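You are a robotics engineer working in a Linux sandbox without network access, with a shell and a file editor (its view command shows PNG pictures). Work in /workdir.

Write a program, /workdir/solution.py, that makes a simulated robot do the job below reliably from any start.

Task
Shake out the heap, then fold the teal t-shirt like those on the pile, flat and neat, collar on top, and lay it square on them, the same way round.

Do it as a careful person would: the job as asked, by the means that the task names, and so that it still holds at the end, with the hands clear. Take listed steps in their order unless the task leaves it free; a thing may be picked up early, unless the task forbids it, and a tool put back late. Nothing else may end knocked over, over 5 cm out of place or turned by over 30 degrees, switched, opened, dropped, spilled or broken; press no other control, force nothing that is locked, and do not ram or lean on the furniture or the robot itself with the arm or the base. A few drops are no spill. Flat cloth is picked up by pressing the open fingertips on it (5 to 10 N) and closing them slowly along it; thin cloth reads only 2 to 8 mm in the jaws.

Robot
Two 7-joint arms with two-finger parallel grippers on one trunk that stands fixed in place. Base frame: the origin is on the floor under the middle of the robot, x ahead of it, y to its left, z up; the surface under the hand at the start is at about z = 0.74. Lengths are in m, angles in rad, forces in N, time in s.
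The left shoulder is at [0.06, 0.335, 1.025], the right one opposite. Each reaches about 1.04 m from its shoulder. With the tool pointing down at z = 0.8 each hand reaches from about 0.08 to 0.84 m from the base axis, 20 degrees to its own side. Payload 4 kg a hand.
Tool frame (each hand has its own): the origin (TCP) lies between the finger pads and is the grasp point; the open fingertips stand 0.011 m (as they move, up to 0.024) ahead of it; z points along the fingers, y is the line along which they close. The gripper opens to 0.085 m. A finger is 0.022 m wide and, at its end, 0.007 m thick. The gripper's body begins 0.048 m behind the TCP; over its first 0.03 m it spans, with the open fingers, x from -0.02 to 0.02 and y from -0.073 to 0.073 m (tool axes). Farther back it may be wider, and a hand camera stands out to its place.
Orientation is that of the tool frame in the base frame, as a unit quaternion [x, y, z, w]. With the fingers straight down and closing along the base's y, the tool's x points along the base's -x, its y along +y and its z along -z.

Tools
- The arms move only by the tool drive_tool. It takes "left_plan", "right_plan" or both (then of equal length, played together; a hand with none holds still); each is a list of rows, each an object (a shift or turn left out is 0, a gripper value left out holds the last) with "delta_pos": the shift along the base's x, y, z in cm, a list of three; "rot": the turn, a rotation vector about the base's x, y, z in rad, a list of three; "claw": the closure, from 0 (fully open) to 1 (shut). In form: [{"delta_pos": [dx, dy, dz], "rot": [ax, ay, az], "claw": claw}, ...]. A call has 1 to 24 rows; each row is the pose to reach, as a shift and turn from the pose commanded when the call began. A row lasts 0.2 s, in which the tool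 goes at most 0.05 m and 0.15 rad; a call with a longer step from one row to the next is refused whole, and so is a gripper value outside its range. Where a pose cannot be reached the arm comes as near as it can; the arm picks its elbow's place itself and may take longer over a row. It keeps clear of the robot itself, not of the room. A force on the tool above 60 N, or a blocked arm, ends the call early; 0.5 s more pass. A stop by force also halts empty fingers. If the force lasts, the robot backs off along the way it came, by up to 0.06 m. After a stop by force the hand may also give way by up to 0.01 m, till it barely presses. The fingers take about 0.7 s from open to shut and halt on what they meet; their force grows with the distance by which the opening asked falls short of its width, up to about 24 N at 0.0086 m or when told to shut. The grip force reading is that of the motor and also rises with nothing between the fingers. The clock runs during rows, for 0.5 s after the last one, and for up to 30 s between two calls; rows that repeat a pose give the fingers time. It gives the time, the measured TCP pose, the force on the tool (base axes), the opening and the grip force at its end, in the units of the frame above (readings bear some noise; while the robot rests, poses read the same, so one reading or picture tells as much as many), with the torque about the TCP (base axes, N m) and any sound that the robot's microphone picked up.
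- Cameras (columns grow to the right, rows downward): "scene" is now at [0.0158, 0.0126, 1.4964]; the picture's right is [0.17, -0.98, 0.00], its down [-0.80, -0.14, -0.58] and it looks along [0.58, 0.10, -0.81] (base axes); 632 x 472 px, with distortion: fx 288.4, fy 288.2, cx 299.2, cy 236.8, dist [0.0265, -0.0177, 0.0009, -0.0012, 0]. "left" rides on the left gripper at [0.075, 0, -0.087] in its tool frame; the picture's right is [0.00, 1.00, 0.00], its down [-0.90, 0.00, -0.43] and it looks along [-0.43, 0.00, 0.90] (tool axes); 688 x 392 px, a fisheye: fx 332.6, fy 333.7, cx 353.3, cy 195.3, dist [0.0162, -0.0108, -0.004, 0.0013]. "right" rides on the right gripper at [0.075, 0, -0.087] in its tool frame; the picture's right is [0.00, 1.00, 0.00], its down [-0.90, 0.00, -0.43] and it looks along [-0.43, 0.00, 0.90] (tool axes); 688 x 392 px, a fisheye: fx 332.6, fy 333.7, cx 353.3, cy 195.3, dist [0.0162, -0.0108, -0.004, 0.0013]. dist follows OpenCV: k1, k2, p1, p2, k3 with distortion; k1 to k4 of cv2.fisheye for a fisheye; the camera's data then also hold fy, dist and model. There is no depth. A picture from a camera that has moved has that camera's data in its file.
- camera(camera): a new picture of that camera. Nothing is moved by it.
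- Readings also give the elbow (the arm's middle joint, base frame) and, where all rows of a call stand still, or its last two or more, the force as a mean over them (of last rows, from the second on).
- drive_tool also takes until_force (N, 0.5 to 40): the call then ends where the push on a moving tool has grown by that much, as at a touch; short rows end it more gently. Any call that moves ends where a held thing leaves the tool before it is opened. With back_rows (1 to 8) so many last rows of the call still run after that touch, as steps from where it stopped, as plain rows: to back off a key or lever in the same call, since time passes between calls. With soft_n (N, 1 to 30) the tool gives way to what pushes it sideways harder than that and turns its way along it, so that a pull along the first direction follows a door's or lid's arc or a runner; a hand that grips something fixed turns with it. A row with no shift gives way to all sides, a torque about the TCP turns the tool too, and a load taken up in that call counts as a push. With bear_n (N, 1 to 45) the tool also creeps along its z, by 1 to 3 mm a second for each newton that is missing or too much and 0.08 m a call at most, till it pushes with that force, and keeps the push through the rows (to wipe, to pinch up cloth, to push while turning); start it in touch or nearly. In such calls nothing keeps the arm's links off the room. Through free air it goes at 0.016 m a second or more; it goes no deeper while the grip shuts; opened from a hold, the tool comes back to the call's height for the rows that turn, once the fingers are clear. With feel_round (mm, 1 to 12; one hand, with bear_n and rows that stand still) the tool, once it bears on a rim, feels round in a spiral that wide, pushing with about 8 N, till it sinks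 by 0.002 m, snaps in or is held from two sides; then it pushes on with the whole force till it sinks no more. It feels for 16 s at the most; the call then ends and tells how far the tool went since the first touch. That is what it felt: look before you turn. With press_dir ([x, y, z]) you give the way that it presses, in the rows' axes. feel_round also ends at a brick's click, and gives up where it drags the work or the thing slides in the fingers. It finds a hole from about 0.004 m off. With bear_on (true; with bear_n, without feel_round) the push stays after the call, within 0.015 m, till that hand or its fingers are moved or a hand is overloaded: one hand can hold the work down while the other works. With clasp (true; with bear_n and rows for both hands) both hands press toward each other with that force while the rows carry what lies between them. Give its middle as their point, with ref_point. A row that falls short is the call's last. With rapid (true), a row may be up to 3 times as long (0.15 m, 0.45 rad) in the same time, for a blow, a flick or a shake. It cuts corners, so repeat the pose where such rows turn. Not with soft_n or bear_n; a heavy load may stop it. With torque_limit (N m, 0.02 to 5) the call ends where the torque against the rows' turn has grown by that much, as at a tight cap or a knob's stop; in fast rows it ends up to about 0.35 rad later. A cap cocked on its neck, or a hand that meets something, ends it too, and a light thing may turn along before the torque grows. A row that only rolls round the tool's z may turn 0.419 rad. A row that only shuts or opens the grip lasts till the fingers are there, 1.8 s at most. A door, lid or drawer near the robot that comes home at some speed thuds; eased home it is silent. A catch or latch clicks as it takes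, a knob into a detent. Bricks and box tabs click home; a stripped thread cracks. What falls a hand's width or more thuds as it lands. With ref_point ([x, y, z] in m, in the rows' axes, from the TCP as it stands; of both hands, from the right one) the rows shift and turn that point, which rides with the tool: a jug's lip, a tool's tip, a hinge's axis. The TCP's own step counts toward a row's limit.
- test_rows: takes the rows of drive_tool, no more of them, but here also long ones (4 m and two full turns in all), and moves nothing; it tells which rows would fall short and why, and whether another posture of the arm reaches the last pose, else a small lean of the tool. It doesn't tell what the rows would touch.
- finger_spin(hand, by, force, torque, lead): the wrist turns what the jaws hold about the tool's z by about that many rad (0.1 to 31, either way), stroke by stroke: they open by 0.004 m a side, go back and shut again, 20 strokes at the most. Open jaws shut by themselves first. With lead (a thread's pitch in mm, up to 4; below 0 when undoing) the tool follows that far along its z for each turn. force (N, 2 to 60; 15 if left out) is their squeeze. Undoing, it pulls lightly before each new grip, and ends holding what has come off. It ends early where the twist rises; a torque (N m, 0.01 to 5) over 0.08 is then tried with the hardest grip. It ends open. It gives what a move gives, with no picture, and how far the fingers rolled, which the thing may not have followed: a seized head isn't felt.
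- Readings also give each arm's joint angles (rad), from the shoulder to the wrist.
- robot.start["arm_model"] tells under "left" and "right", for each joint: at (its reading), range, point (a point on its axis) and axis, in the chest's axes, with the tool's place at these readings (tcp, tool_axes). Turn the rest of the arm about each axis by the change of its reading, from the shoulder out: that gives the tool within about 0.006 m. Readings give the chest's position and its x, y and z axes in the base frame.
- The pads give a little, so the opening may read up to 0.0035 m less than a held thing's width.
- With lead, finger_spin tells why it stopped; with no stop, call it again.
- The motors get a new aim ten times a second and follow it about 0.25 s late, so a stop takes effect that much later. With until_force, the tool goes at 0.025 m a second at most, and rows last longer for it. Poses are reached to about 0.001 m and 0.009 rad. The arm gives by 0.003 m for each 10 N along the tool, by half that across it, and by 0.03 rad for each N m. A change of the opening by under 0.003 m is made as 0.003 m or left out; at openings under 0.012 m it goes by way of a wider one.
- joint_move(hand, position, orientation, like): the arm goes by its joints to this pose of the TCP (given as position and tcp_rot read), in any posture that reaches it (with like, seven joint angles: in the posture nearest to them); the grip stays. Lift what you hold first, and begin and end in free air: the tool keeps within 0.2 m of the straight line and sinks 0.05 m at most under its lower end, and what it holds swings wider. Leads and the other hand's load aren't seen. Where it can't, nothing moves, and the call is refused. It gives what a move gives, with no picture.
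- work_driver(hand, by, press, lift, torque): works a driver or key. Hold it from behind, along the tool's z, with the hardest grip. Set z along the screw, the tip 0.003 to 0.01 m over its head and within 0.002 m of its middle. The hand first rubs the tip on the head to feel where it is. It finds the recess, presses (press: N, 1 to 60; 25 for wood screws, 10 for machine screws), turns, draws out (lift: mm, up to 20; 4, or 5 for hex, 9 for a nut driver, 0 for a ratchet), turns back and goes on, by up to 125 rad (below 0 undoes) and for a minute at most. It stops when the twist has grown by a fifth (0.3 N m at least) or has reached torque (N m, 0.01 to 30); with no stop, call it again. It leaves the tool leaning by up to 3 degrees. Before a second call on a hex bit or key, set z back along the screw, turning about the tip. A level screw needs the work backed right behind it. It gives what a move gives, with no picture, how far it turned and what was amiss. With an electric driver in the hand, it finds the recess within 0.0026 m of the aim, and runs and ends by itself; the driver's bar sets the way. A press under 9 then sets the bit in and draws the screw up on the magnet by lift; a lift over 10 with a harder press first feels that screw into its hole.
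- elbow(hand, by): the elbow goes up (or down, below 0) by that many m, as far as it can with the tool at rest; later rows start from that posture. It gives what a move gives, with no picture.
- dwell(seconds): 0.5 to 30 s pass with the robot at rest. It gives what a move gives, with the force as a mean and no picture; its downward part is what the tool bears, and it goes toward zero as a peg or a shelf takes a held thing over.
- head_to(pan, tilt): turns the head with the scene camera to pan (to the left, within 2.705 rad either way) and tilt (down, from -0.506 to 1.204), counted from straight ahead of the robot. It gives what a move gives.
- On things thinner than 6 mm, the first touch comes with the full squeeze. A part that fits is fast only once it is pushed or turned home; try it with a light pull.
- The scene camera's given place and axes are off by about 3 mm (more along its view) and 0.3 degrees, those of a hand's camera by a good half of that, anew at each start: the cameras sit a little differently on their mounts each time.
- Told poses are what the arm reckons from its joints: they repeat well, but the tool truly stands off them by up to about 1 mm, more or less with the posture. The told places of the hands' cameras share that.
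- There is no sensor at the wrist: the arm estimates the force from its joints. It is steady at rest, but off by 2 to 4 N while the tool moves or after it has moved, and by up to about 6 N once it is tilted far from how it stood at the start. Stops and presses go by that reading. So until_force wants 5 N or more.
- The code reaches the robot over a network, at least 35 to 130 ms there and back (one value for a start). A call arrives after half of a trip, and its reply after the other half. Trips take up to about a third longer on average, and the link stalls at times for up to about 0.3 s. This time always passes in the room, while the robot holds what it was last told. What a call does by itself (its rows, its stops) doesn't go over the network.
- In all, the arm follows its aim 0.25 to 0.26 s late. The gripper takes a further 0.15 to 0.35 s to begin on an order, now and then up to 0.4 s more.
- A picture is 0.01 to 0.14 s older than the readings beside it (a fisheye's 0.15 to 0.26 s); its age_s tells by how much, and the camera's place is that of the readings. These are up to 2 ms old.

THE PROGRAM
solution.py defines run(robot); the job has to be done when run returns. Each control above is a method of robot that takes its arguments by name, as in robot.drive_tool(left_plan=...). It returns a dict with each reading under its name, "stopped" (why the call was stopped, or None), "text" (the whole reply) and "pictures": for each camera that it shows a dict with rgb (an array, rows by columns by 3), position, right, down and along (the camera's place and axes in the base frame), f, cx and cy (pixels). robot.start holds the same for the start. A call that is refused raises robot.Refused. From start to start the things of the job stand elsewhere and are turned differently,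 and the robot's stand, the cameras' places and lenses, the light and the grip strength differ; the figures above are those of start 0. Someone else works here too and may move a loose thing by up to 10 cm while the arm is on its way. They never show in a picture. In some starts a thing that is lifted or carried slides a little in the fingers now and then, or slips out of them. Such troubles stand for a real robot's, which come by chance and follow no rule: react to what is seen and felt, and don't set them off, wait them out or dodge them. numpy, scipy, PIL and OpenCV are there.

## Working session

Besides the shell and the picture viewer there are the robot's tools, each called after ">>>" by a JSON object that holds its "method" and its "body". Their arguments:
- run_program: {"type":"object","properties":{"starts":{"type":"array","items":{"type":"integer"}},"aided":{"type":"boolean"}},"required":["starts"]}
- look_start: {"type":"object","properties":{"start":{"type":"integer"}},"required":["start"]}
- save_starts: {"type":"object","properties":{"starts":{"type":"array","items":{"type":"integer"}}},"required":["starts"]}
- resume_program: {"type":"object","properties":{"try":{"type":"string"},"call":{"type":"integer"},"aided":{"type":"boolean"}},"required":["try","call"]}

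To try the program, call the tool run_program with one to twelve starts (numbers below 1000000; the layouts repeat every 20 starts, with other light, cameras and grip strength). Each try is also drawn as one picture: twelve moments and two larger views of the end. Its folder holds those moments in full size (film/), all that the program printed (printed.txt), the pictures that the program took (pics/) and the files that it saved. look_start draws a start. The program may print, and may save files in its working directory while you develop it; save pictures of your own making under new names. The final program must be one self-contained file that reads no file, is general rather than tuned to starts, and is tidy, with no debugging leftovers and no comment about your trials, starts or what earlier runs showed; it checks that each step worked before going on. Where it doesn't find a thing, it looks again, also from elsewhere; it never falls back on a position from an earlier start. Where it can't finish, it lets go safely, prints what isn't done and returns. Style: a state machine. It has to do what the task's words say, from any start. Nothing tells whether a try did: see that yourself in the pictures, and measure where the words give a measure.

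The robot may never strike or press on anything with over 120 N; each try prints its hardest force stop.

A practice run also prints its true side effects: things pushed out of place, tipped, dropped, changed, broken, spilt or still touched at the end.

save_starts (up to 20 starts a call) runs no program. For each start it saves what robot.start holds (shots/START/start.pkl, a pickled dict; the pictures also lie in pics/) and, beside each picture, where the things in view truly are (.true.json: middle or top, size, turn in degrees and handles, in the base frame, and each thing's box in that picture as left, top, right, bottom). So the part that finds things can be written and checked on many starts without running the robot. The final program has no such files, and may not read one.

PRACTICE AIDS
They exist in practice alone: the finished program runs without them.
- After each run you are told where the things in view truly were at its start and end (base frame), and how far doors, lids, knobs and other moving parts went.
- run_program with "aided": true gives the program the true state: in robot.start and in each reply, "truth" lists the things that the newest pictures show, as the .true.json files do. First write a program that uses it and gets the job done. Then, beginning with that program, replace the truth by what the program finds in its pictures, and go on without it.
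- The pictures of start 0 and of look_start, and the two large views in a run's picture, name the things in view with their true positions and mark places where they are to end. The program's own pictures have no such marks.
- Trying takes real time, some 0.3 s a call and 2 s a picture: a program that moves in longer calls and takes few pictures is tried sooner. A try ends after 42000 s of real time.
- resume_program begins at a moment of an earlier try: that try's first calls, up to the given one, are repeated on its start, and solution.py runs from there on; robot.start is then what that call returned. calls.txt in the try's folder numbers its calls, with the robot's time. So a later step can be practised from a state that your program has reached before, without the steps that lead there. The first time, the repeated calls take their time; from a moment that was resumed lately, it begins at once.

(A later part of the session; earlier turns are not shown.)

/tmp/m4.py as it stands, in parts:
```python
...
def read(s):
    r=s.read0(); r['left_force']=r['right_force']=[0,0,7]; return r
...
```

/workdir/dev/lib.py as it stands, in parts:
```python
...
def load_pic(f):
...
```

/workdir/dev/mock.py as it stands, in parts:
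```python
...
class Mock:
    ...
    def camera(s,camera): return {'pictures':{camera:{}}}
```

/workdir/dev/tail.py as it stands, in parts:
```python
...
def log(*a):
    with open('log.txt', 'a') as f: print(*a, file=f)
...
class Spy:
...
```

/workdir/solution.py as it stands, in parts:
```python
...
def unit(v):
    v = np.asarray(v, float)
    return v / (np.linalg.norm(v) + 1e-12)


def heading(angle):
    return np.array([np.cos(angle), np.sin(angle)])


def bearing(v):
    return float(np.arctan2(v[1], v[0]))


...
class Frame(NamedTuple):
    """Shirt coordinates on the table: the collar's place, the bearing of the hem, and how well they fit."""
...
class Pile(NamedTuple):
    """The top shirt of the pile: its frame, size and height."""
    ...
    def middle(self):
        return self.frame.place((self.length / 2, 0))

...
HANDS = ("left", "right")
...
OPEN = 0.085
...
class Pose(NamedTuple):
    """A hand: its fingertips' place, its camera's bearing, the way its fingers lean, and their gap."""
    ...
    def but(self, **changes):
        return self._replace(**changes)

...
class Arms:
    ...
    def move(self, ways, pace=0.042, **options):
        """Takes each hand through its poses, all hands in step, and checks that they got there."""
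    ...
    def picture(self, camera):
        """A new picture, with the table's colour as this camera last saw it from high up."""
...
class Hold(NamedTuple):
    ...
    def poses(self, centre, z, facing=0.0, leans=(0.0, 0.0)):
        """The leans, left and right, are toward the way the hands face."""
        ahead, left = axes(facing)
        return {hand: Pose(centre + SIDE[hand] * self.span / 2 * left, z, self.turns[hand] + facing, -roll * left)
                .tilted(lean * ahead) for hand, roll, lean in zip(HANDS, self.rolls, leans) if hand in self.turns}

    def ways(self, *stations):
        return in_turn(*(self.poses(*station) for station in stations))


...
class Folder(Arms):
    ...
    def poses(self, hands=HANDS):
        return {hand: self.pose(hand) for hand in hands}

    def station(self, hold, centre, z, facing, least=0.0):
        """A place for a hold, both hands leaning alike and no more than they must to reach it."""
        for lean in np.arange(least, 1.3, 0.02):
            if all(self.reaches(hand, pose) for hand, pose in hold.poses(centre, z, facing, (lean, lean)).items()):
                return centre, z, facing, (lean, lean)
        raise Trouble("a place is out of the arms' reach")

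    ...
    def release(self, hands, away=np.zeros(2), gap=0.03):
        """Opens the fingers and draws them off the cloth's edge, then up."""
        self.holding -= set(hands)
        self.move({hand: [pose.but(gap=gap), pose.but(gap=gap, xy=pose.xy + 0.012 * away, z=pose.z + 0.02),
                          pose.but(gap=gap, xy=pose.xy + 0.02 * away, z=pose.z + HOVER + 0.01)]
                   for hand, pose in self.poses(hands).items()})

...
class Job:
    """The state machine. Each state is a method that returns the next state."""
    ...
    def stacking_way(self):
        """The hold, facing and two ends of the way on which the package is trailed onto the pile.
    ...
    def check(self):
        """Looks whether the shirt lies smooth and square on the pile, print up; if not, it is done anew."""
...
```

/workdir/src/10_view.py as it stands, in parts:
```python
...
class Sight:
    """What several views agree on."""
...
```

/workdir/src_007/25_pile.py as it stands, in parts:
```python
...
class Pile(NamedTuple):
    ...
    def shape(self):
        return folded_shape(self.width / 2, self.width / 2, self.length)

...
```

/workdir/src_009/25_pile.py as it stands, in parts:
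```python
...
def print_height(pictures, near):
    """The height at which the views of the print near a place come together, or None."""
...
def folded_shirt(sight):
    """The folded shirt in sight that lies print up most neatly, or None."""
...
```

View /workdir/pics/a.png

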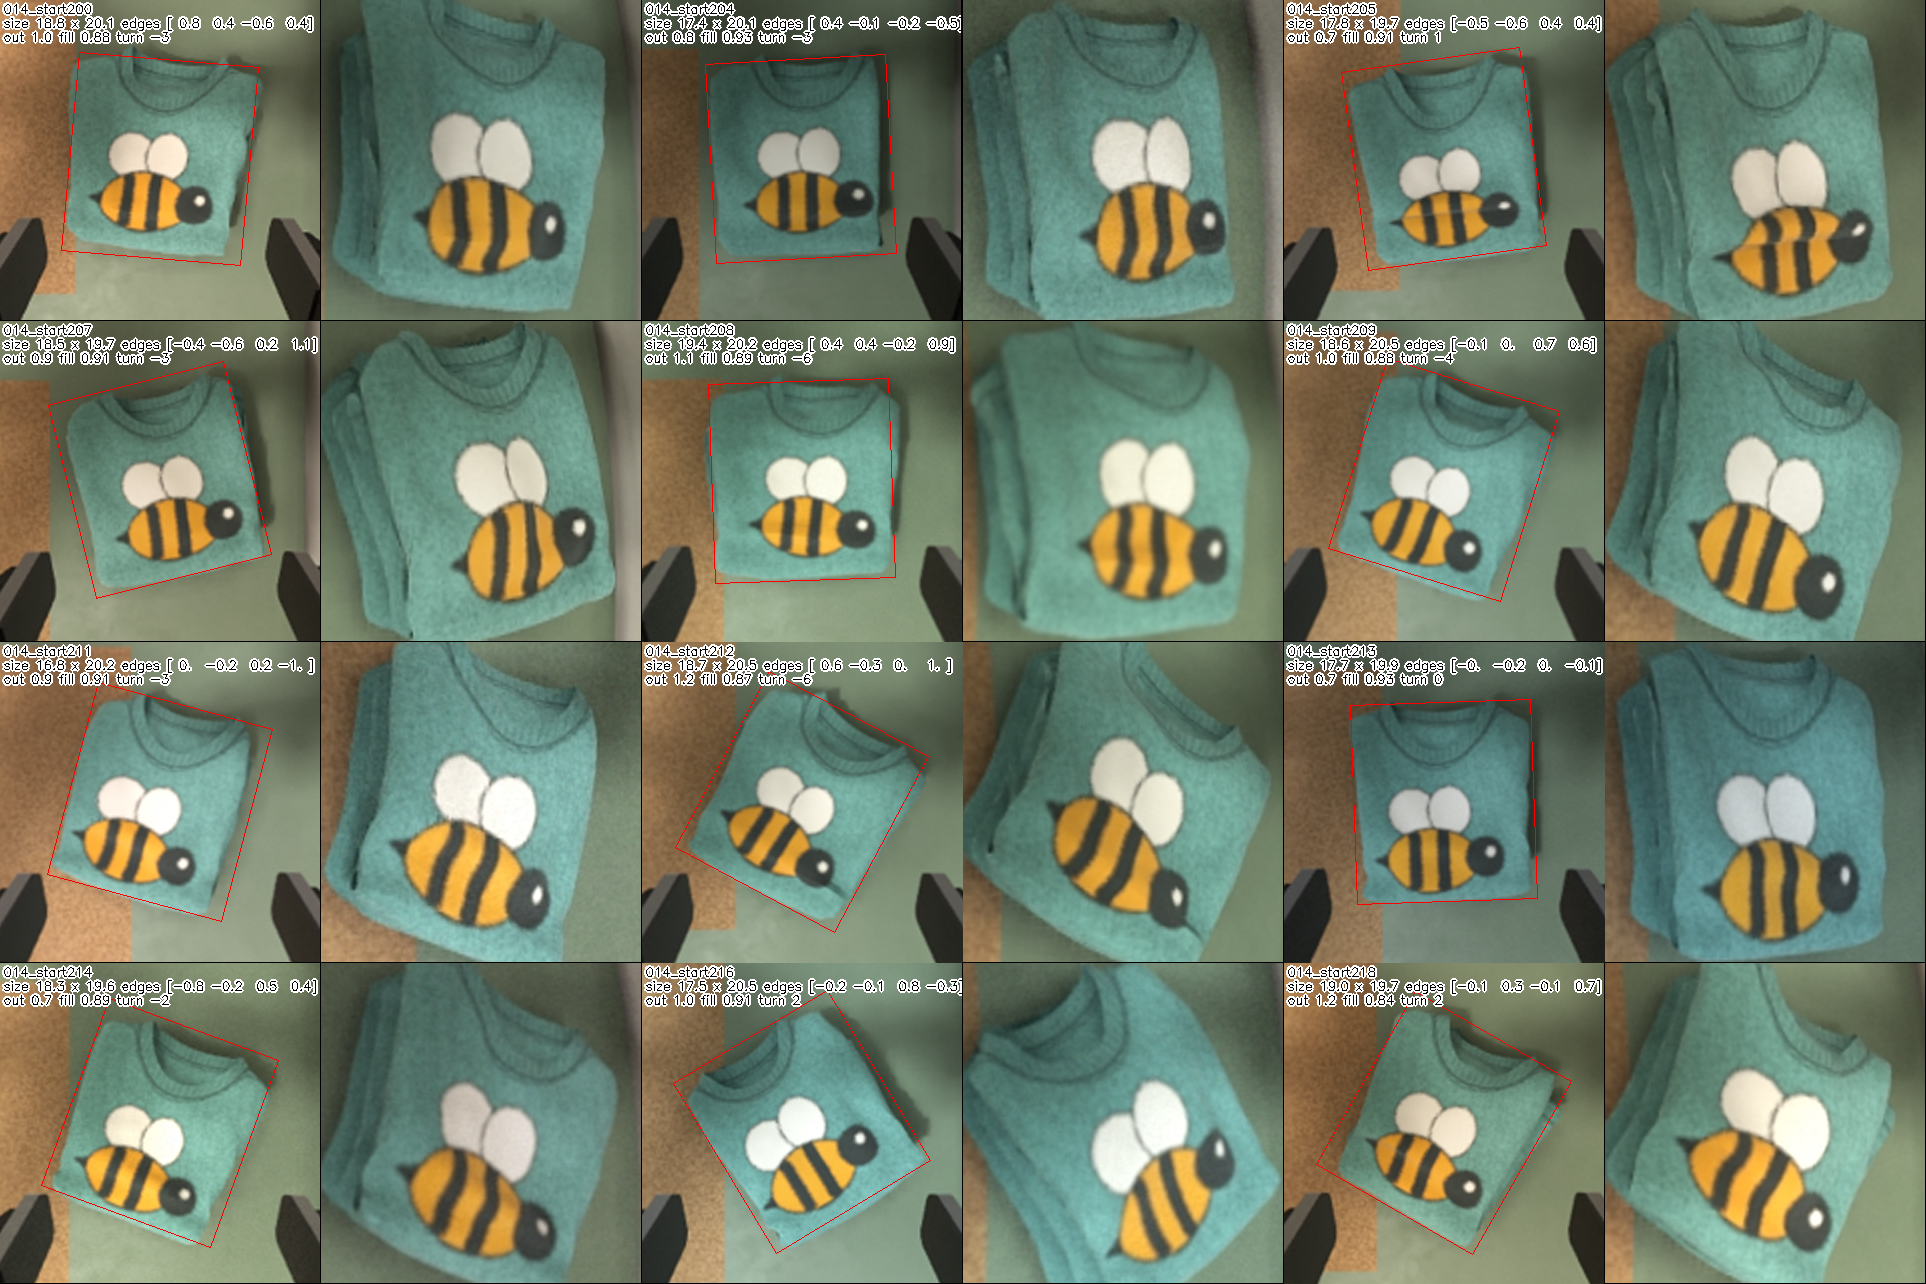

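```bash
cd /workdir && cat dev/final.py; python dev/final.py runs/013_* 2>&1 | cut -c1-260; tail -22 runs/014_start205/calls.txt | cut -c1-200; grep -h "truth own" runs/013_start104/log.txt | tail -2; ls dev
```

```text
import sys,re,json,numpy as np
np.set_printoptions(precision=3,suppress=True,linewidth=220)
P=json.load(open('/workdir/dev/piles.json'))
def last_truth(r):
    L=[l for l in open(r+'/log.txt') if 'truth own' in l][-1]
    m=re.match(r'\s*truth own (.*) neck (.*) top (.*) open (.*) centre (.*) corners (.*)',L)
    return [eval(g) for g in m.groups()]
if __name__=='__main__':
  for r in sys.argv[1:]:
    n=int(r.split('start')[1].strip('/'))%20
    own,neck,top,op,c,cor=last_truth(r)
    x,y,a=P[str(n)][:3]; A=np.array([[np.cos(a),np.sin(a)],[-np.sin(a),np.cos(a)]])
    loc=lambda p:(np.atleast_2d(p)[:,:2]-(x,y))@A.T
    C=loc(cor); e=[np.linalg.norm(C[i]-C[i-1]) for i in (1,2)]
    print(r,'top',top,'centre',loc(c)[0],'neck',loc(neck)[0],'box u',np.sort(C[:,0]),'v',np.sort(C[:,1]),'size',np.array(e))
    print('      own',np.c_[loc(own),np.array(own)[:,2]].round(3).tolist())
runs/013_start104 top 0.817 centre [-0.006  0.   ] neck [0.093 0.009] box u [-0.093 -0.09   0.063  0.095] v [-0.099 -0.078  0.072  0.077] size [0.155 0.158]
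      own [[0.085, 0.061, 0.792], [0.074, -0.068, 0.786], [0.007, -0.038, 0.788], [0.023, -0.027, 0.8]]
runs/013_start106 top 0.814 centre [-0.015 -0.001] neck [0.077 0.001] box u [-0.098 -0.097  0.062  0.08 ] v [-0.082 -0.075  0.078  0.091] size [0.159 0.178]
      own [[0.071, 0.053, 0.788], [0.069, -0.056, 0.788], [-0.004, 0.017, 0.786], [0.025, -0.043, 0.806]]
runs/013_start107 top 0.816 centre [-0.008 -0.001] neck [0.09 0.  ] box u [-0.093 -0.088  0.07   0.072] v [-0.095 -0.078  0.078  0.093] size [0.156 0.166]
      own [[0.077, 0.042, 0.788], [0.077, -0.069, 0.789], [0.001, -0.044, 0.788], [-0.006, 0.008, 0.804]]
runs/013_start110 top 0.818 centre [-0.009 -0.005] neck [ 0.089 -0.008] box u [-0.097 -0.091  0.079  0.08 ] v [-0.088 -0.084  0.07   0.076] size [0.154 0.17 ]
      own [[0.07, 0.048, 0.789], [0.079, -0.05, 0.788], [0.023, 0.046, 0.797], [0.022, -0.031, 0.802]]
runs/013_start112 top 0.815 centre [-0.002 -0.002] neck [ 0.1   -0.003] box u [-0.09  -0.081  0.077  0.083] v [-0.102 -0.082  0.077  0.096] size [0.168 0.198]
      own [[0.074, 0.079, 0.783], [0.083, -0.076, 0.788], [0.03, 0.02, 0.787], [0.051, -0.032, 0.791]]
runs/013_start119 top 0.812 centre [-0.006 -0.009] neck [ 0.099 -0.013] box u [-0.092 -0.086  0.092  0.094] v [-0.084 -0.083  0.067  0.079] size [0.162 0.184]
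      own [[0.062, 0.042, 0.792], [0.049, -0.102, 0.768], [0.038, -0.053, 0.789], [0.032, -0.053, 0.807]]
runs/013_start121 top 0.818 centre [-0.008 -0.002] neck [0.088 0.004] box u [-0.095 -0.09   0.066  0.086] v [-0.085 -0.077  0.07   0.097] size [0.155 0.177]
      own [[0.079, 0.056, 0.793], [0.067, -0.037, 0.79], [-0.01, -0.041, 0.795], [0.024, 0.002, 0.789]]
runs/013_start122 top 0.816 centre [-0.001 -0.004] neck [ 0.1   -0.003] box u [-0.091 -0.086  0.085  0.098] v [-0.096 -0.074  0.073  0.081] size [0.156 0.177]
      own [[0.072, 0.045, 0.785], [0.074, -0.087, 0.785], [0.044, 0.025, 0.793], [0.052, -0.037, 0.797]]
runs/013_start123 top 0.815 centre [-0.007 -0.   ] neck [0.095 0.01 ] box u [-0.09  -0.088  0.09   0.096] v [-0.077 -0.075  0.076  0.081] size [0.158 0.178]
      own [[0.078, 0.041, 0.792], [0.071, -0.054, 0.79], [0.009, -0.076, 0.791], [0.001, -0.014, 0.797]]
runs/013_start129 top 0.817 centre [-0.006 -0.006] neck [ 0.095 -0.021] box u [-0.096 -0.084  0.076  0.097] v [-0.103 -0.074  0.065  0.08 ] size [0.174 0.17 ]
      own [[0.072, 0.045, 0.782], [0.076, -0.056, 0.785], [0.041, 0.028, 0.793], [0.037, -0.049, 0.8]]
runs/013_start135 top 0.818 centre [-0.011 -0.004] neck [ 0.093 -0.008] box u [-0.097 -0.095  0.091  0.096] v [-0.077 -0.07   0.064  0.069] size [0.141 0.191]
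      own [[0.063, 0.033, 0.787], [0.05, -0.037, 0.791], [0.006, -0.054, 0.789], [0.023, 0.015, 0.8]]
runs/013_start137 top 0.818 centre [-0.012  0.001] neck [0.087 0.003] box u [-0.098 -0.097  0.068  0.08 ] v [-0.088 -0.074  0.074  0.089] size [0.165 0.178]
      own [[0.086, 0.058, 0.79], [0.078, -0.057, 0.785], [0.011, 0.037, 0.796], [0.032, -0.038, 0.798]]
88 172.8 s drive_tool
89 174.3 s drive_tool
90 174.4 s camera
91 174.5 s camera
92 179.4 s drive_tool
93 179.5 s camera
94 180.6 s drive_tool
95 181.8 s drive_tool
96 183.0 s drive_tool
97 184.2 s drive_tool
98 186.2 s drive_tool
99 187.0 s drive_tool
100 189.3 s drive_tool
101 192.5 s drive_tool
102 192.6 s camera
103 193.9 s drive_tool
104 196.1 s drive_tool
105 198.0 s drive_tool
106 201.6 s drive_tool
107 203.2 s drive_tool
108 203.3 s camera
109 203.4 s camera
    truth own [[0.81, -0.241, 0.792], [0.804, -0.37, 0.786], [0.736, -0.345, 0.787], [0.75, -0.333, 0.8]] neck [0.819, -0.293, 0.784] top 0.816 open 0.27 centre [0.721, -0.307, 0.795] corners [[0.645, -0.226, 0.799], [0.651, -0.389, 0.804], [0.796, -0.402, 0.788], [0.817, -0.229, 0.805]]
    truth own [[0.81, -0.241, 0.792], [0.805, -0.37, 0.786], [0.737, -0.344, 0.788], [0.752, -0.332, 0.8]] neck [0.82, -0.292, 0.782] top 0.817 open 0.29 centre [0.722, -0.306, 0.795] corners [[0.634, -0.234, 0.795], [0.639, -0.389, 0.795], [0.796, -0.402, 0.787], [0.819, -0.229, 0.803]]
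base.py
clear.py
e1.py
e2.py
e3.py
e4.py
e5.py
final.py
geo.py
judge.py
kin.py
lib.py
mock.py
piles.json
sheet.py
tail.py
top.py
x1.py
x2.py
x3.py
x4.py
```

```bash
cd /workdir && python - <<'E'
import json,glob
f=sorted(glob.glob('shots/1000/pics/*scene*.true.json'))[0]
for t in json.load(open(f)) if isinstance(json.load(open(f)),list) else json.load(open(f)).items(): print(t)
E
ls runs/013_start104 runs/013_start104/pics | tail -30
```

```text
('time_s', 0.0)
('things', [{'name': 'teal t-shirt', 'centre': [0.549, 0.041, 0.774], 'corners': [[0.454, -0.005, 0.743], [0.584, -0.073, 0.748], [0.634, 0.105, 0.749], [0.487, 0.123, 0.754]], 'top_z': 0.857, 'own_corners': [[0.645, 0.073, 0.743], [0.553, 0.076, 0.741], [0.48, 0.113, 0.744], [0.583, -0.054, 0.741]], 'lies_open': 0.23, 'neck': [0.454, 0.001, 0.751], 'box': [284, 209, 358, 273]}, {'name': 'folded teal t-shirt', 'centre': [0.616, -0.29, 0.77], 'size': [0.18, 0.199, 0.02], 'yaw': -95.0, 'tilt': 0, 'foot_top_z': [0.76, 0.781], 'box': [405, 206, 470, 265]}, {'name': 'folded teal t-shirt', 'centre': [0.622, -0.285, 0.75], 'size': [0.18, 0.199, 0.02], 'yaw': -98.0, 'tilt': 0, 'foot_top_z': [0.737, 0.762], 'box': [400, 212, 461, 267]}, {'name': 'pot saucer', 'centre': [0.567, 0.37, 0.749], 'size': [0.076, 0.076, 0.018], 'yaw': -90.0, 'tilt': 0, 'foot_top_z': [0.74, 0.758], 'box': [193, 209, 221, 233]}, {'name': 'can pot', 'centre': [0.567, 0.47, 0.767], 'size': [0.053, 0.053, 0.055], 'yaw': -90.0, 'tilt': 0, 'foot_top_z': [0.74, 0.795], 'box': [160, 200, 185, 225]}])
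079_right.json
079_right.png
081_left.json
081_left.png
092_left.json
092_left.png
093_right.json
093_right.png
095_left.json
095_left.png
105_left.json
105_left.png
106_right.json
106_right.png
109_right.json
109_right.png
110_left.json
110_left.png
114_left.json
114_left.png
123_scene.json
123_scene.png
130_right.json
130_right.png
131_left.json
131_left.png
134_right.json
134_right.png
138_left.json
138_left.png
```

```bash
cd /workdir && python - <<'E'
import glob,cv2,numpy as np
ims=[]
for r in sorted(glob.glob('runs/013_*')):
    f=sorted(glob.glob(r+'/pics/*_left.png'))[-1]
    im=cv2.imread(f)[20:300,110:590]; cv2.putText(im,r[-3:]+' '+f[-12:-4],(4,16),0,0.55,(0,0,255),2); ims.append(im)
cv2.imwrite('pics/a.png',np.vstack([np.hstack(ims[i:i+4]) for i in (0,4,8)]))
E
```

```text
(no output)
```

View /workdir/pics/a.png

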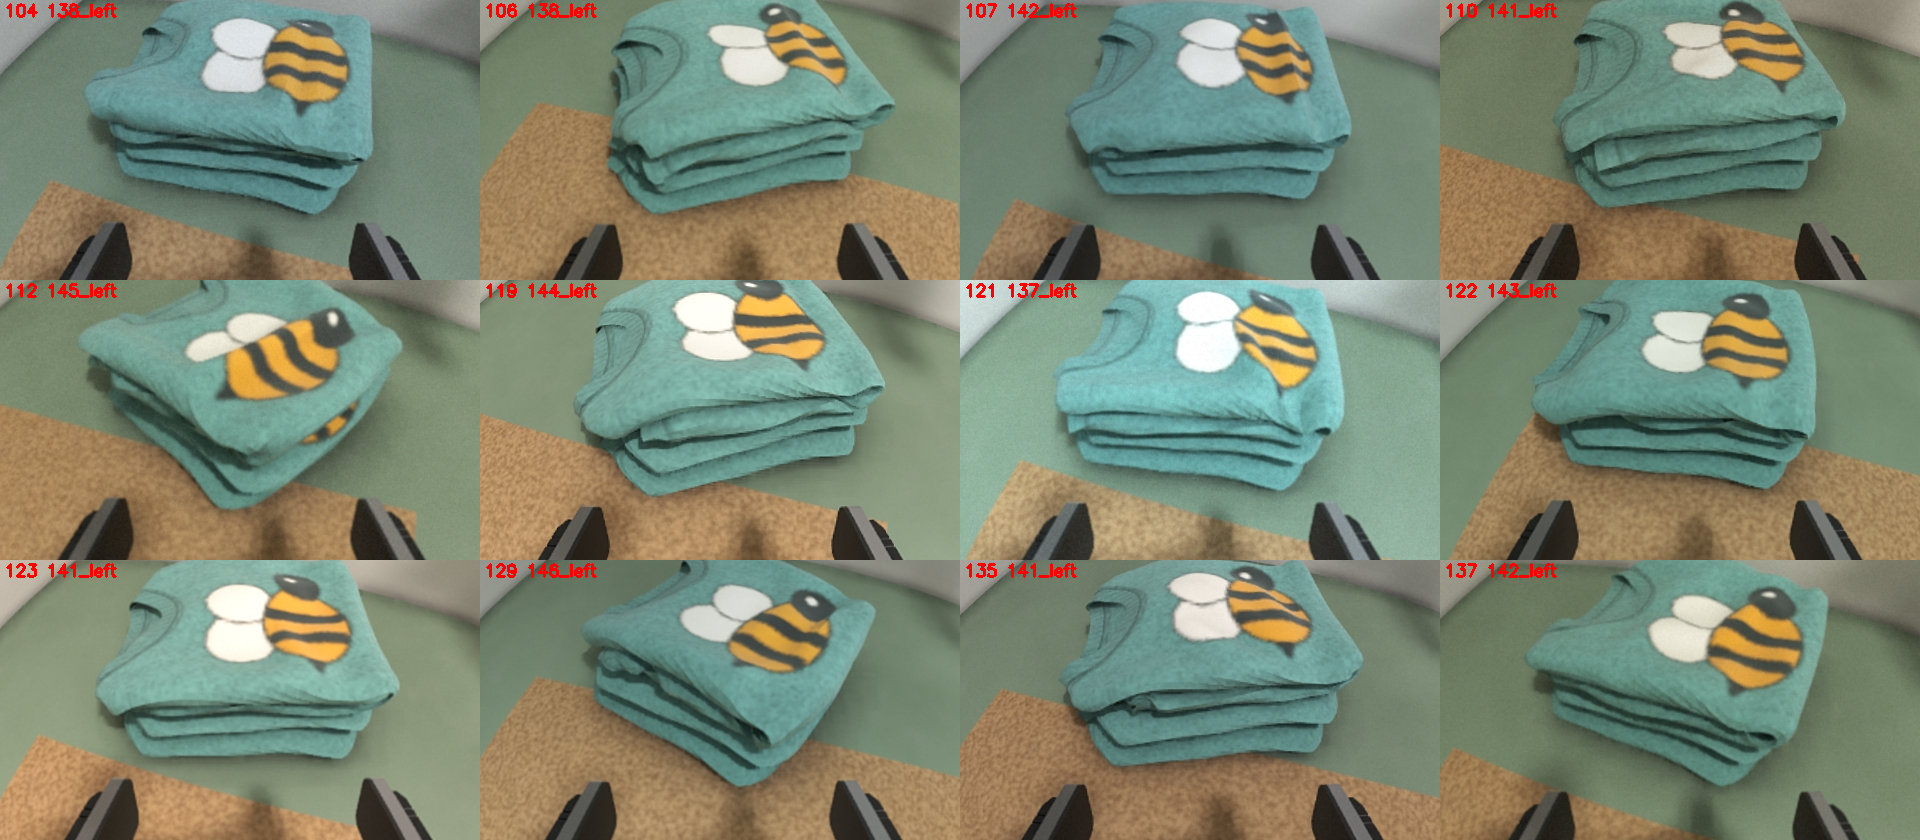

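```bash
cd /workdir && ls runs/014_start205/pics | tail -14 && python - <<'E'
exec(open('/workdir/dev/lib.py').read())
import json
P=json.load(open('dev/piles.json')); x,y,a=P['5']
pics=[load_pic(f'runs/014_start205/pics/{n}') for n in ('090_right.png','091_left.png')]
top=print_height(pics,np.array([x,y])); s=Sight(pics[:1],top); print(top,folded_shirt(s),P['5'])
E
cat dev/x3.py | head -60
```

```text
108_right.json
108_right.png
111_right.json
111_right.png
112_left.json
112_left.png
114_left.json
114_left.png
125_scene.json
125_scene.png
132_right.json
132_right.png
133_left.json
133_left.png
VARIANT = lambda: {1: 'V4', 2: 'V1', 3: 'C'}[startno() // 20]
def side_views(job):
    arms, pile = job.arms, job.pile
    m = pile.middle()
    try:
        arms.move({'left': [Pose(np.array([0.5, 0.15]), 1.0, 0.0, gap=OPEN)]})
        arms.move({'right': [Pose(np.array([0.33, -0.32]), pile.top + 0.18, 0.0, gap=OPEN)]})
        d = unit((0.3, -1))
        p = Pose(m - 0.15 * d, pile.top + 0.04, bearing(d), d * 1.05, OPEN)
        arms.move({'left': [p.but(z=p.z + 0.1, lean=p.lean / 2), p]}); arms.picture('left')
    except Trouble as e:
        log('side view', e)
def leans_for(arms, hold, centre, z, facing, least, same):
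    out = [next((l for l in np.arange(least, 1.3, 0.02) if arms.reaches(h, hold.poses(centre, z, facing, (l, l))[h])), 1.3) for h in HANDS]
    return (max(out),) * 2 if same else tuple(out)
def rolled_hold(self, facing, points, z0, most, least, same):
    def fits(hold):
        for p, z in itertools.product(points, (z0, self.pile.top + 0.225)):
            leans = leans_for(self.arms, hold, p, z, facing, least, same)
            right = hold.poses(p, z, facing, leans)['right']
            if min((right.behind(TIP) + right.rotation().apply(CAMERA))[1] - 0.062, right.behind(WRIST)[1] - 0.07) < WALL_Y: return 'wall'
    left, right = 0.54, 0.0
    while True:
        hold = Hold(PACKAGE_SPAN, CAMERAS_OUT, (left, right)); why = fits(hold)
        if why == 'wall' and right < 0.45: right += 0.02; left = max(left, right + min(right, 0.1))
        elif why and left < 0.54: left += 0.02
        else: break
    log('rolls', hold.rolls, why); return hold
def package_grips(hold, edge_point, inward, facing, depth, margin, lean):
    grips = {}
    for hand, pose in hold.poses(edge_point, TABLE_Z + 0.02, facing, (lean, lean)).items():
        grips[hand] = Grip(pose.but(xy=pose.xy + (depth - margin) / 2 * inward, gap=depth + margin), pose.xy + depth * inward)
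    return grips
def fold_hem(self):
    frame, length = self.frame, self.pile.length + 0.004
    hem = edge(self.mask, frame, (1, 0), -0.07, 0.07)
    if VARIANT() != 'C':
        grips = {hand: edge_grip(frame.place((hem, SIDE[hand] * PACKAGE_SPAN / 2)), -heading(frame.angle), CAMERAS_OUT[hand], z=TABLE_Z + 0.008) for hand in HANDS}
        self.grasp(grips); self.folds['length'] = length
        self.arms.fold_over({hand: frame.place((0.034, SIDE[hand] * PACKAGE_SPAN / 2)) for hand in HANDS}, TABLE_Z + 0.022, lean=0.0)
        return State.EXAMINE
    tops = {hand: -edge(self.mask, frame, (-1, 0), *sorted((0.052 * SIDE[hand], 0.068 * SIDE[hand]))) for hand in HANDS}; log('tops', tops, hem)
    grips = {hand: edge_grip(frame.place((tops[hand], SIDE[hand] * PACKAGE_SPAN / 2)), heading(frame.angle), CAMERAS_OUT[hand], z=TABLE_Z + 0.008, depth=0.025) for hand in HANDS}
    self.grasp(grips); self.folds['length'] = length
    self.arms.fold_over({hand: frame.place((hem - 0.025, SIDE[hand] * PACKAGE_SPAN / 2)) for hand in HANDS}, TABLE_Z + 0.022, lean=0.2)
    self.find_shirt(); self.frame = align(self.mask, folded_shape(**self.folds), frame.angle + np.pi)
    return State.STACK
def stack(self):
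    if not self.measure_pile(self.pile.middle()): return State.SURVEY
    arms, pile, frame, top, v = self.arms, self.pile, self.frame, self.pile.top, VARIANT()
    facing, here, down = wrap(pile.frame.angle - np.pi), wrap(2 * frame.angle) / 2, heading(frame.angle)
    way, high = heading(facing), top + 0.225
    if v == 'V4':
        start, end = pile.frame.place([(-0.015, 0), (pile.length - 0.014, 0)])
        hold = rolled_hold(self, facing, (end, start), top + 0.16, 0.6, 0.3, True)
        self.grasp(package_grips(hold, frame.place((edge(self.mask, frame, (1, 0), -0.05, 0.05), 0)), -down, here, 0.025, 0.013, -0.1))
        arms.move(hold.ways((frame.place((0.14, 0)), TABLE_Z + 0.1, here), (frame.place((0.1, 0)), high, here)))
        arms.scene()
        L = lambda c, z, least=0: (c, z, facing, leans_for(arms, hold, c, z, facing, least, True))
        arms.move(hold.ways(L(pile.middle(), high), L(start, high))); arms.scene()Traceback (most recent call last):
  File "<stdin>", line 4, in <module>
  File "<string>", line 30, in load_pic
  File "/workdir/dev/geo.py", line 3, in load_pic
    d=json.load(open(png[:-4]+'.json'))
                ~~~~^^^^^^^^^^^^^^^^^^
FileNotFoundError: [Errno 2] No such file or directory: 'runs/014_start205/pics/090_right.json'
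```

```bash
cd /workdir && head -12 runs/014_start205/calls.txt; ls runs/014_start205/pics/*.png | sed 's/.*\///' | tr '\n' ' '; python - <<'E'
exec(open('/workdir/dev/lib.py').read())
import json
P=json.load(open('dev/piles.json')); x,y,a=P['5']
pics=[load_pic(f'runs/014_start205/pics/{n}') for n in ('111_right.png','112_left.png')]
top=print_height(pics,np.array([x,y])); s=Sight(pics[:1],top); print(top,folded_shirt(s),P['5'])
E
```

```text
1 9.5 s joint_move
2 18.4 s joint_move
3 20.9 s drive_tool
4 20.9 s camera
5 21.1 s camera
6 23.8 s drive_tool
7 23.9 s camera
8 24.0 s camera
9 26.3 s drive_tool
10 27.9 s drive_tool
11 28.0 s camera
12 28.1 s camera
000_left.png 000_right.png 000_scene.png 006_left.png 007_right.png 010_left.png 011_right.png 014_right.png 015_left.png 018_left.png 019_right.png 021_left.png 022_right.png 026_left.png 045_left.png 046_right.png 048_left.png 062_left.png 063_right.png 066_left.png 077_left.png 078_right.png 081_left.png 092_left.png 093_right.png 096_left.png 107_left.png 108_right.png 111_right.png 112_left.png 114_left.png 125_scene.png 132_right.png 133_left.png 0.7770805747692057 Pile(frame=Frame(origin=array([ 0.7  , -0.234]), angle=np.float64(-3.014836189017431), match=np.float64(0.9457251240151736)), width=0.16671826781213558, length=0.18675127361338129, top=np.float64(0.7770805747692057)) [0.608, -0.243, 0.13962634015954636]
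```

```bash
cd /workdir && cat > dev/x5.py <<'E'
def side_views(job):
    arms, pile = job.arms, job.pile
    m = pile.middle()
    try:
        arms.move({'right': [Pose(np.array([0.36, -0.32]), pile.top + 0.18, 0.0, gap=OPEN)]})
        d = unit((0.15, -1))
        p = Pose(m - 0.15 * d, pile.top + 0.025, bearing(d), d * 1.05, OPEN)
        arms.move({'left': [p.but(z=p.z + 0.1, lean=p.lean / 2), p]}); arms.picture('left')
    except Trouble as e:
        log('side view', e)
PILES = {205: Pile(Frame(np.array([0.7, -0.234]), -3.014836), 0.1667, 0.18675, 0.77708)}
def lay(job, variant):
    arms, top = job.arms, job.pile.top
    hold, facing, start, end = job.stacking_way()
    back = -heading(facing)
    arms.move(hold.ways(arms.station(hold, start, top + 0.16, facing)))
    if variant == 0:
        arms.move(hold.ways(arms.station(hold, start + 0.05 * back, top + 0.135, facing, 0.2),
                            arms.station(hold, end - 0.06 * back, top + 0.048, facing, 0.3),
                            arms.station(hold, end, top + 0.02, facing, 0.3)))
        for c in ('scene', 'left', 'right'): arms.robot.camera(camera=c)
        arms.release(HANDS, back)
def run(robot):
    job = Job(Spy(robot)); job.pile = PILES[205]; job.folds = {'left': .083, 'right': .083, 'length': .19}
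    job.arms.gaps = {h: 0.0 for h in HANDS}; job.arms.holding = set(HANDS)
    try:
        log('variant', VARIANT)
        lay(job, VARIANT)
        log('check', job.check())
        side_views(job)
    except Exception:
        log(traceback.format_exc())
E
(cat src/*.py dev/tail.py dev/x5.py; echo "VARIANT = 0") > solution.py
```

```text
(no output)
```

>>> {"method": "resume_program", "body": {"try": "014_start205", "call": 102, "aided": true}}

```text
start 205: the program ran to its end; ended at 210 s after 13 calls; force stops 0; side effects: none; picture: runs/015_start205/film.png
truly, at the start (base frame, m): teal t-shirt middle [0.549, 0.041, 0.774], its own corners (two of the hem, then the upper outer ends) [[0.645, 0.072, 0.743], [0.553, 0.076, 0.741], [0.48, 0.113, 0.744], [0.583, -0.054, 0.741]], the middle of its top edge [0.454, 0.001, 0.751], 23% lying open; folded teal t-shirt middle [0.608, -0.243, 0.77], turned -82.0 degrees; folded teal t-shirt middle [0.613, -0.234, 0.75], turned -85.0 degrees; pot saucer middle [0.567, 0.37, 0.749], turned -90.0 degrees; can pot middle [0.567, 0.47, 0.767], turned -90.0 degrees; coir block middle [0.567, 0.555, 0.772], turned -90.0 degrees; tea towel middle [0.741, 0.455, 0.767], its own corners [[0.645, 0.532, 0.755], [0.723, 0.523, 0.766], [0.829, 0.349, 0.755], [0.7, 0.516, 0.791]], 19% lying open; bee pick middle [0.567, 0.625, 0.794], turned -90.0 degrees
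truly, at the end (base frame, m): teal t-shirt middle [0.597, -0.248, 0.794], its own corners (two of the hem, then the upper outer ends) [[0.672, -0.187, 0.785], [0.684, -0.284, 0.791], [0.622, -0.207, 0.793], [0.646, -0.283, 0.804]], the middle of its top edge [0.694, -0.236, 0.782], 27% lying open; folded teal t-shirt middle [0.608, -0.243, 0.77], turned -82.0 degrees; folded teal t-shirt middle [0.613, -0.234, 0.75], turned -85.0 degrees
```

```bash
cd /workdir && cat > /tmp/v5.py <<'E'
import sys,glob,cv2,numpy as np
rows=[]
for r in sys.argv[1:]:
    fs=[f for f in sorted(glob.glob(f'/workdir/runs/{r}/pics/*.png'))]
    fs=fs[-6:]
    ims=[]
    for f in fs:
        im=cv2.imread(f)
        if 'scene' in f: im=cv2.resize(im[150:320,350:560],None,fx=2.3,fy=2.3,interpolation=cv2.INTER_CUBIC)[:392]
        im=np.pad(im,((0,392-im.shape[0]),(0,688-im.shape[1]),(0,0)))[:,:640]
        cv2.putText(im,r+' '+f.split('/')[-1],(4,16),0,0.55,(0,0,255),2); ims.append(im)
    while len(ims)<6: ims.append(ims[0]*0)
    rows+=[np.hstack(ims[:3]),np.hstack(ims[3:])]
cv2.imwrite('/workdir/pics/a.png',np.vstack(rows))
E
python /tmp/v5.py 015_start205; cut -c1-260 runs/015_start205/log.txt | head -30
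```

```text
variant 0
#1 lay/drive t=193.8 L p[ 0.704 -0.159  0.959] F[1. 1. 0.] o0.0065 g16 ey0.14 j7 -2.1 R p[ 0.721 -0.294  0.962] F[ 0.  2. -3.] o0.0065 g19 ey-0.27 j7 -1.3 real 899
    truth own [[0.683, -0.195, 0.782], [0.707, -0.284, 0.782], [0.704, -0.196, 0.833], [0.734, -0.272, 0.823]] neck [0.732, -0.241, 0.761] top 0.956 open 0.1 centre [0.712, -0.234, 0.863] corners [[0.66, -0.163, 0.794], [0.681, -0.312, 0.782], [0.735, -0.32, 0
#2 lay/drive t=195.9 L p[ 0.513 -0.183  0.818] F[ 4. -0.  3.] o0.0065 g16 ey0.12 j7 -1.7 R p[ 0.53  -0.318  0.82 ] F[0. 1. 2.] o0.0065 g19 ey-0.31 j7 -1.0 real 927
    truth own [[0.673, -0.187, 0.788], [0.683, -0.284, 0.792], [0.622, -0.207, 0.793], [0.645, -0.283, 0.804]] neck [0.693, -0.235, 0.785] top 0.816 open 0.26 centre [0.597, -0.247, 0.794] corners [[0.519, -0.173, 0.797], [0.538, -0.336, 0.808], [0.694, -0.315
    truth own [[0.673, -0.187, 0.788], [0.683, -0.283, 0.791], [0.622, -0.207, 0.793], [0.645, -0.283, 0.804]] neck [0.693, -0.235, 0.784] top 0.816 open 0.26 centre [0.597, -0.247, 0.794] corners [[0.519, -0.173, 0.797], [0.538, -0.336, 0.808], [0.694, -0.315
    truth own [[0.673, -0.187, 0.788], [0.683, -0.284, 0.791], [0.622, -0.207, 0.793], [0.645, -0.283, 0.804]] neck [0.693, -0.235, 0.785] top 0.816 open 0.26 centre [0.597, -0.247, 0.794] corners [[0.519, -0.173, 0.796], [0.538, -0.336, 0.807], [0.694, -0.315
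    truth own [[0.673, -0.187, 0.788], [0.683, -0.283, 0.791], [0.622, -0.207, 0.793], [0.645, -0.283, 0.804]] neck [0.693, -0.235, 0.785] top 0.816 open 0.26 centre [0.597, -0.247, 0.794] corners [[0.519, -0.173, 0.796], [0.538, -0.336, 0.808], [0.694, -0.315
#3 release/drive t=198.2 L p[ 0.493 -0.186  0.867] F[3. 1. 1.] o0.0304 g0 ey0.12 j7 -1.8 R p[ 0.509 -0.321  0.869] F[ 1. -1. -2.] o0.0304 g0 ey-0.30 j7 -1.0 real 954
    truth own [[0.672, -0.187, 0.785], [0.684, -0.284, 0.791], [0.622, -0.207, 0.793], [0.646, -0.283, 0.804]] neck [0.694, -0.236, 0.782] top 0.816 open 0.27 centre [0.597, -0.248, 0.794] corners [[0.503, -0.188, 0.794], [0.523, -0.334, 0.795], [0.695, -0.316
#4 aim_cameras/drive t=201.9 L p[0.57  0.131 1.03 ] F[ 2.  1. -0.] o0.0852 g0 ey0.25 j7 -0.5 R p[ 0.57  -0.129  1.03 ] F[ 0.  1. -2.] o0.0852 g0 ey-0.25 j7 -0.6 real 956
#5 aim_cameras/drive t=203.5 L p[0.518 0.014 1.05 ] F[ 2. -1. -0.] o0.0852 g0 ey0.21 j7 -0.8 R p[ 0.557 -0.246  1.011] F[ 2. -0. -1.] o0.0852 g0 ey-0.30 j7 -0.3 real 957
check State.DONE
#6 side_views/drive t=205.9 L p[0.518 0.014 1.05 ] F[ 3. -2. -1.] o0.0852 g0 ey0.21 j7 -0.8 R p[ 0.36  -0.32   0.981] F[ 0. -0.  1.] o0.0852 g0 ey-0.33 j7 -0.0 real 960
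#7 side_views/drive t=209.9 L p[ 0.581 -0.078  0.816] F[1. 2. 0.] o0.0852 g0 ey0.45 j7 1.6 R p[ 0.36  -0.32   0.981] F[ 0. -0. -2.] o0.0852 g0 ey-0.33 j7 -0.0 real 963
```

View /workdir/pics/a.png

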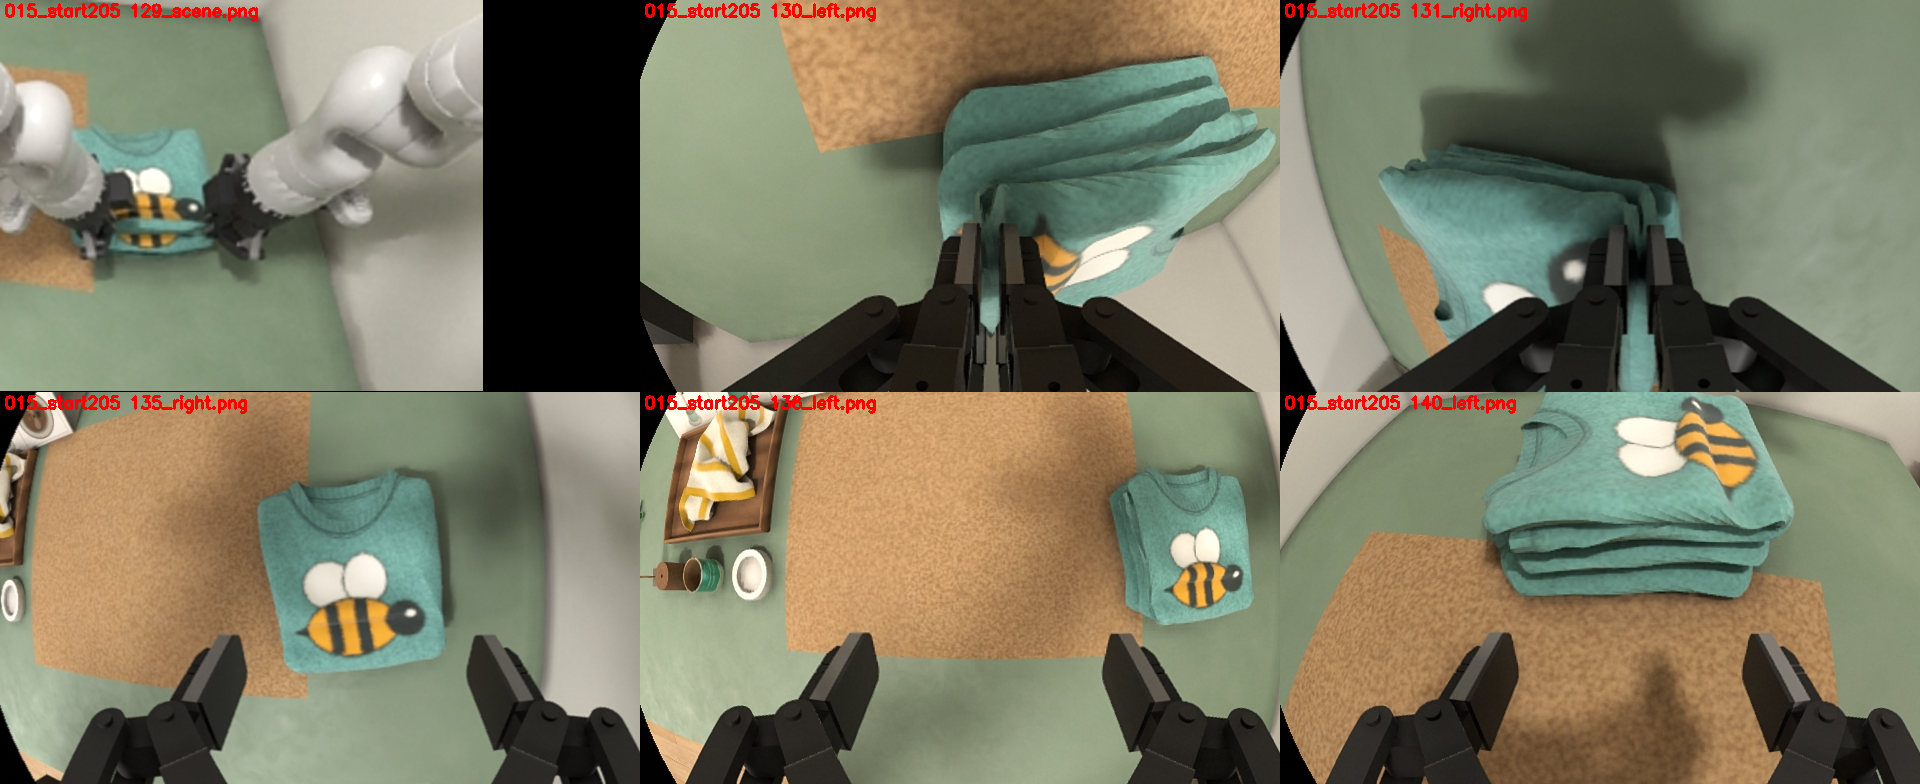

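```bash
cd /workdir && python - <<'E'
s=open('dev/x5.py').read()
a=s.index("    if variant == 0:"); b=s.index("def run(robot)")
s=s[:a]+'''    lean, z, path = variant
    arms.move(hold.ways(arms.station(hold, start + 0.05 * back, top + 0.135, facing, 0.2),
                        arms.station(hold, end - 0.06 * back, top + 0.048, facing, (0.3 + lean) / 2),
                        arms.station(hold, end, top + z, facing, lean)))
    arms.robot.camera(camera='left')
    arms.holding = set()
    arms.move({h: [p.but(gap=g, xy=p.xy + b * back, z=p.z + u) for g, b, u in path] for h, p in arms.poses().items()})
'''+s[b:]
open('dev/x5.py','w').write(s)
E
cat > /tmp/v5.py <<'E'
import sys,glob,cv2,numpy as np,re
rows=[]
for r in sys.argv[1:]:
    fs=sorted(glob.glob(f'/workdir/runs/{r}/pics/*.png'))
    L=open(f'/workdir/runs/{r}/log.txt').read().split('\n')
    t=[l for l in L if 'truth own' in l][-1]; top=re.search(r'top (\S+)',t).group(1)
    print(r,L[0],'top',top,[l for l in L if l.startswith('check') or '!!' in l])
    a=cv2.imread(fs[-4])[:,100:580]
    b=cv2.resize(cv2.imread(fs[-3])[50:310,220:500],(422,392),interpolation=cv2.INTER_CUBIC)
    c=cv2.resize(cv2.imread(fs[-2])[50:250,440:660],(431,392),interpolation=cv2.INTER_CUBIC)
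    d=cv2.resize(cv2.imread(fs[-1])[0:250,170:540],(580,392),interpolation=cv2.INTER_CUBIC)
    row=np.hstack([a,b,c,d]); cv2.putText(row,r+' top '+top+' '+L[0],(4,16),0,0.55,(0,0,255),2); rows.append(row)
cv2.imwrite('/workdir/pics/a.png',np.vstack(rows))
E
cat > /tmp/mk.sh <<'E'
cd /workdir; (cat src/*.py dev/tail.py dev/x5.py; echo "VARIANT = $1") > solution.py
E
bash /tmp/mk.sh "(0.3, 0.02, [(0.03, 0.012, 0.002), (0.03, 0.012, 0.002), (0.03, 0.045, 0.008), (0.03, 0.05, 0.05)])"
```

```text
(no output)
```

>>> {"method": "resume_program", "body": {"try": "014_start205", "call": 102, "aided": true}}

```text
start 205: the program ran to its end; ended at 210 s after 11 calls; force stops 0; side effects: none; picture: runs/016_start205/film.png
truly, at the start (base frame, m): teal t-shirt middle [0.549, 0.041, 0.774], its own corners (two of the hem, then the upper outer ends) [[0.645, 0.072, 0.743], [0.553, 0.076, 0.741], [0.48, 0.113, 0.744], [0.583, -0.054, 0.741]], the middle of its top edge [0.454, 0.001, 0.751], 23% lying open; folded teal t-shirt middle [0.608, -0.243, 0.77], turned -82.0 degrees; folded teal t-shirt middle [0.613, -0.234, 0.75], turned -85.0 degrees; pot saucer middle [0.567, 0.37, 0.749], turned -90.0 degrees; can pot middle [0.567, 0.47, 0.767], turned -90.0 degrees; coir block middle [0.567, 0.555, 0.772], turned -90.0 degrees; tea towel middle [0.741, 0.455, 0.767], its own corners [[0.645, 0.532, 0.755], [0.723, 0.523, 0.766], [0.829, 0.349, 0.755], [0.7, 0.516, 0.791]], 19% lying open; bee pick middle [0.567, 0.625, 0.794], turned -90.0 degrees
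truly, at the end (base frame, m): teal t-shirt middle [0.587, -0.25, 0.794], its own corners (two of the hem, then the upper outer ends) [[0.665, -0.191, 0.787], [0.673, -0.288, 0.791], [0.613, -0.209, 0.792], [0.636, -0.286, 0.804]], the middle of its top edge [0.684, -0.239, 0.783], 28% lying open; folded teal t-shirt middle [0.608, -0.243, 0.77], turned -82.0 degrees; folded teal t-shirt middle [0.613, -0.234, 0.75], turned -85.0 degrees
```

```bash
bash /tmp/mk.sh "(0.7, 0.02, [(0.03, 0.0, 0.0), (0.03, 0.03, 0.012), (0.03, 0.04, 0.05)])"
```

```text
(no output)
```

>>> {"method": "resume_program", "body": {"try": "014_start205", "call": 102, "aided": true}}

```text
start 205: the program ran to its end; ended at 198 s after 2 calls; force stops 0; side effects: shirt is still touched; picture: runs/017_start205/film.png
truly, at the start (base frame, m): teal t-shirt middle [0.549, 0.041, 0.774], its own corners (two of the hem, then the upper outer ends) [[0.645, 0.072, 0.743], [0.553, 0.076, 0.741], [0.48, 0.113, 0.744], [0.583, -0.054, 0.741]], the middle of its top edge [0.454, 0.001, 0.751], 23% lying open; folded teal t-shirt middle [0.608, -0.243, 0.77], turned -82.0 degrees; folded teal t-shirt middle [0.613, -0.234, 0.75], turned -85.0 degrees; pot saucer middle [0.567, 0.37, 0.749], turned -90.0 degrees; can pot middle [0.567, 0.47, 0.767], turned -90.0 degrees; coir block middle [0.567, 0.555, 0.772], turned -90.0 degrees; tea towel middle [0.741, 0.455, 0.767], its own corners [[0.645, 0.532, 0.755], [0.723, 0.523, 0.766], [0.829, 0.349, 0.755], [0.7, 0.516, 0.791]], 19% lying open; bee pick middle [0.567, 0.625, 0.794], turned -90.0 degrees
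truly, at the end (base frame, m): teal t-shirt middle [0.601, -0.243, 0.796], its own corners (two of the hem, then the upper outer ends) [[0.675, -0.185, 0.787], [0.687, -0.279, 0.79], [0.625, -0.204, 0.794], [0.65, -0.279, 0.804]], the middle of its top edge [0.697, -0.229, 0.782], 26% lying open; folded teal t-shirt middle [0.608, -0.243, 0.77], turned -82.0 degrees; folded teal t-shirt middle [0.613, -0.234, 0.75], turned -85.0 degrees
```

```bash
bash /tmp/mk.sh "(0.3, 0.032, [(0.03, 0.012, 0.002), (0.03, 0.012, 0.002), (0.03, 0.04, 0.008), (0.03, 0.05, 0.05)])"
```

```text
(no output)
```

>>> {"method": "resume_program", "body": {"try": "014_start205", "call": 102, "aided": true}}

```text
start 205: the program ran to its end; ended at 210 s after 11 calls; force stops 0; side effects: none; picture: runs/018_start205/film.png
truly, at the start (base frame, m): teal t-shirt middle [0.549, 0.041, 0.774], its own corners (two of the hem, then the upper outer ends) [[0.645, 0.072, 0.743], [0.553, 0.076, 0.741], [0.48, 0.113, 0.744], [0.583, -0.054, 0.741]], the middle of its top edge [0.454, 0.001, 0.751], 23% lying open; folded teal t-shirt middle [0.608, -0.243, 0.77], turned -82.0 degrees; folded teal t-shirt middle [0.613, -0.234, 0.75], turned -85.0 degrees; pot saucer middle [0.567, 0.37, 0.749], turned -90.0 degrees; can pot middle [0.567, 0.47, 0.767], turned -90.0 degrees; coir block middle [0.567, 0.555, 0.772], turned -90.0 degrees; tea towel middle [0.741, 0.455, 0.767], its own corners [[0.645, 0.532, 0.755], [0.723, 0.523, 0.766], [0.829, 0.349, 0.755], [0.7, 0.516, 0.791]], 19% lying open; bee pick middle [0.567, 0.625, 0.794], turned -90.0 degrees
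truly, at the end (base frame, m): teal t-shirt middle [0.584, -0.249, 0.793], its own corners (two of the hem, then the upper outer ends) [[0.656, -0.191, 0.787], [0.671, -0.284, 0.791], [0.607, -0.207, 0.792], [0.633, -0.283, 0.8]], the middle of its top edge [0.685, -0.239, 0.783], 28% lying open; folded teal t-shirt middle [0.608, -0.243, 0.77], turned -82.0 degrees; folded teal t-shirt middle [0.613, -0.234, 0.75], turned -85.0 degrees
```

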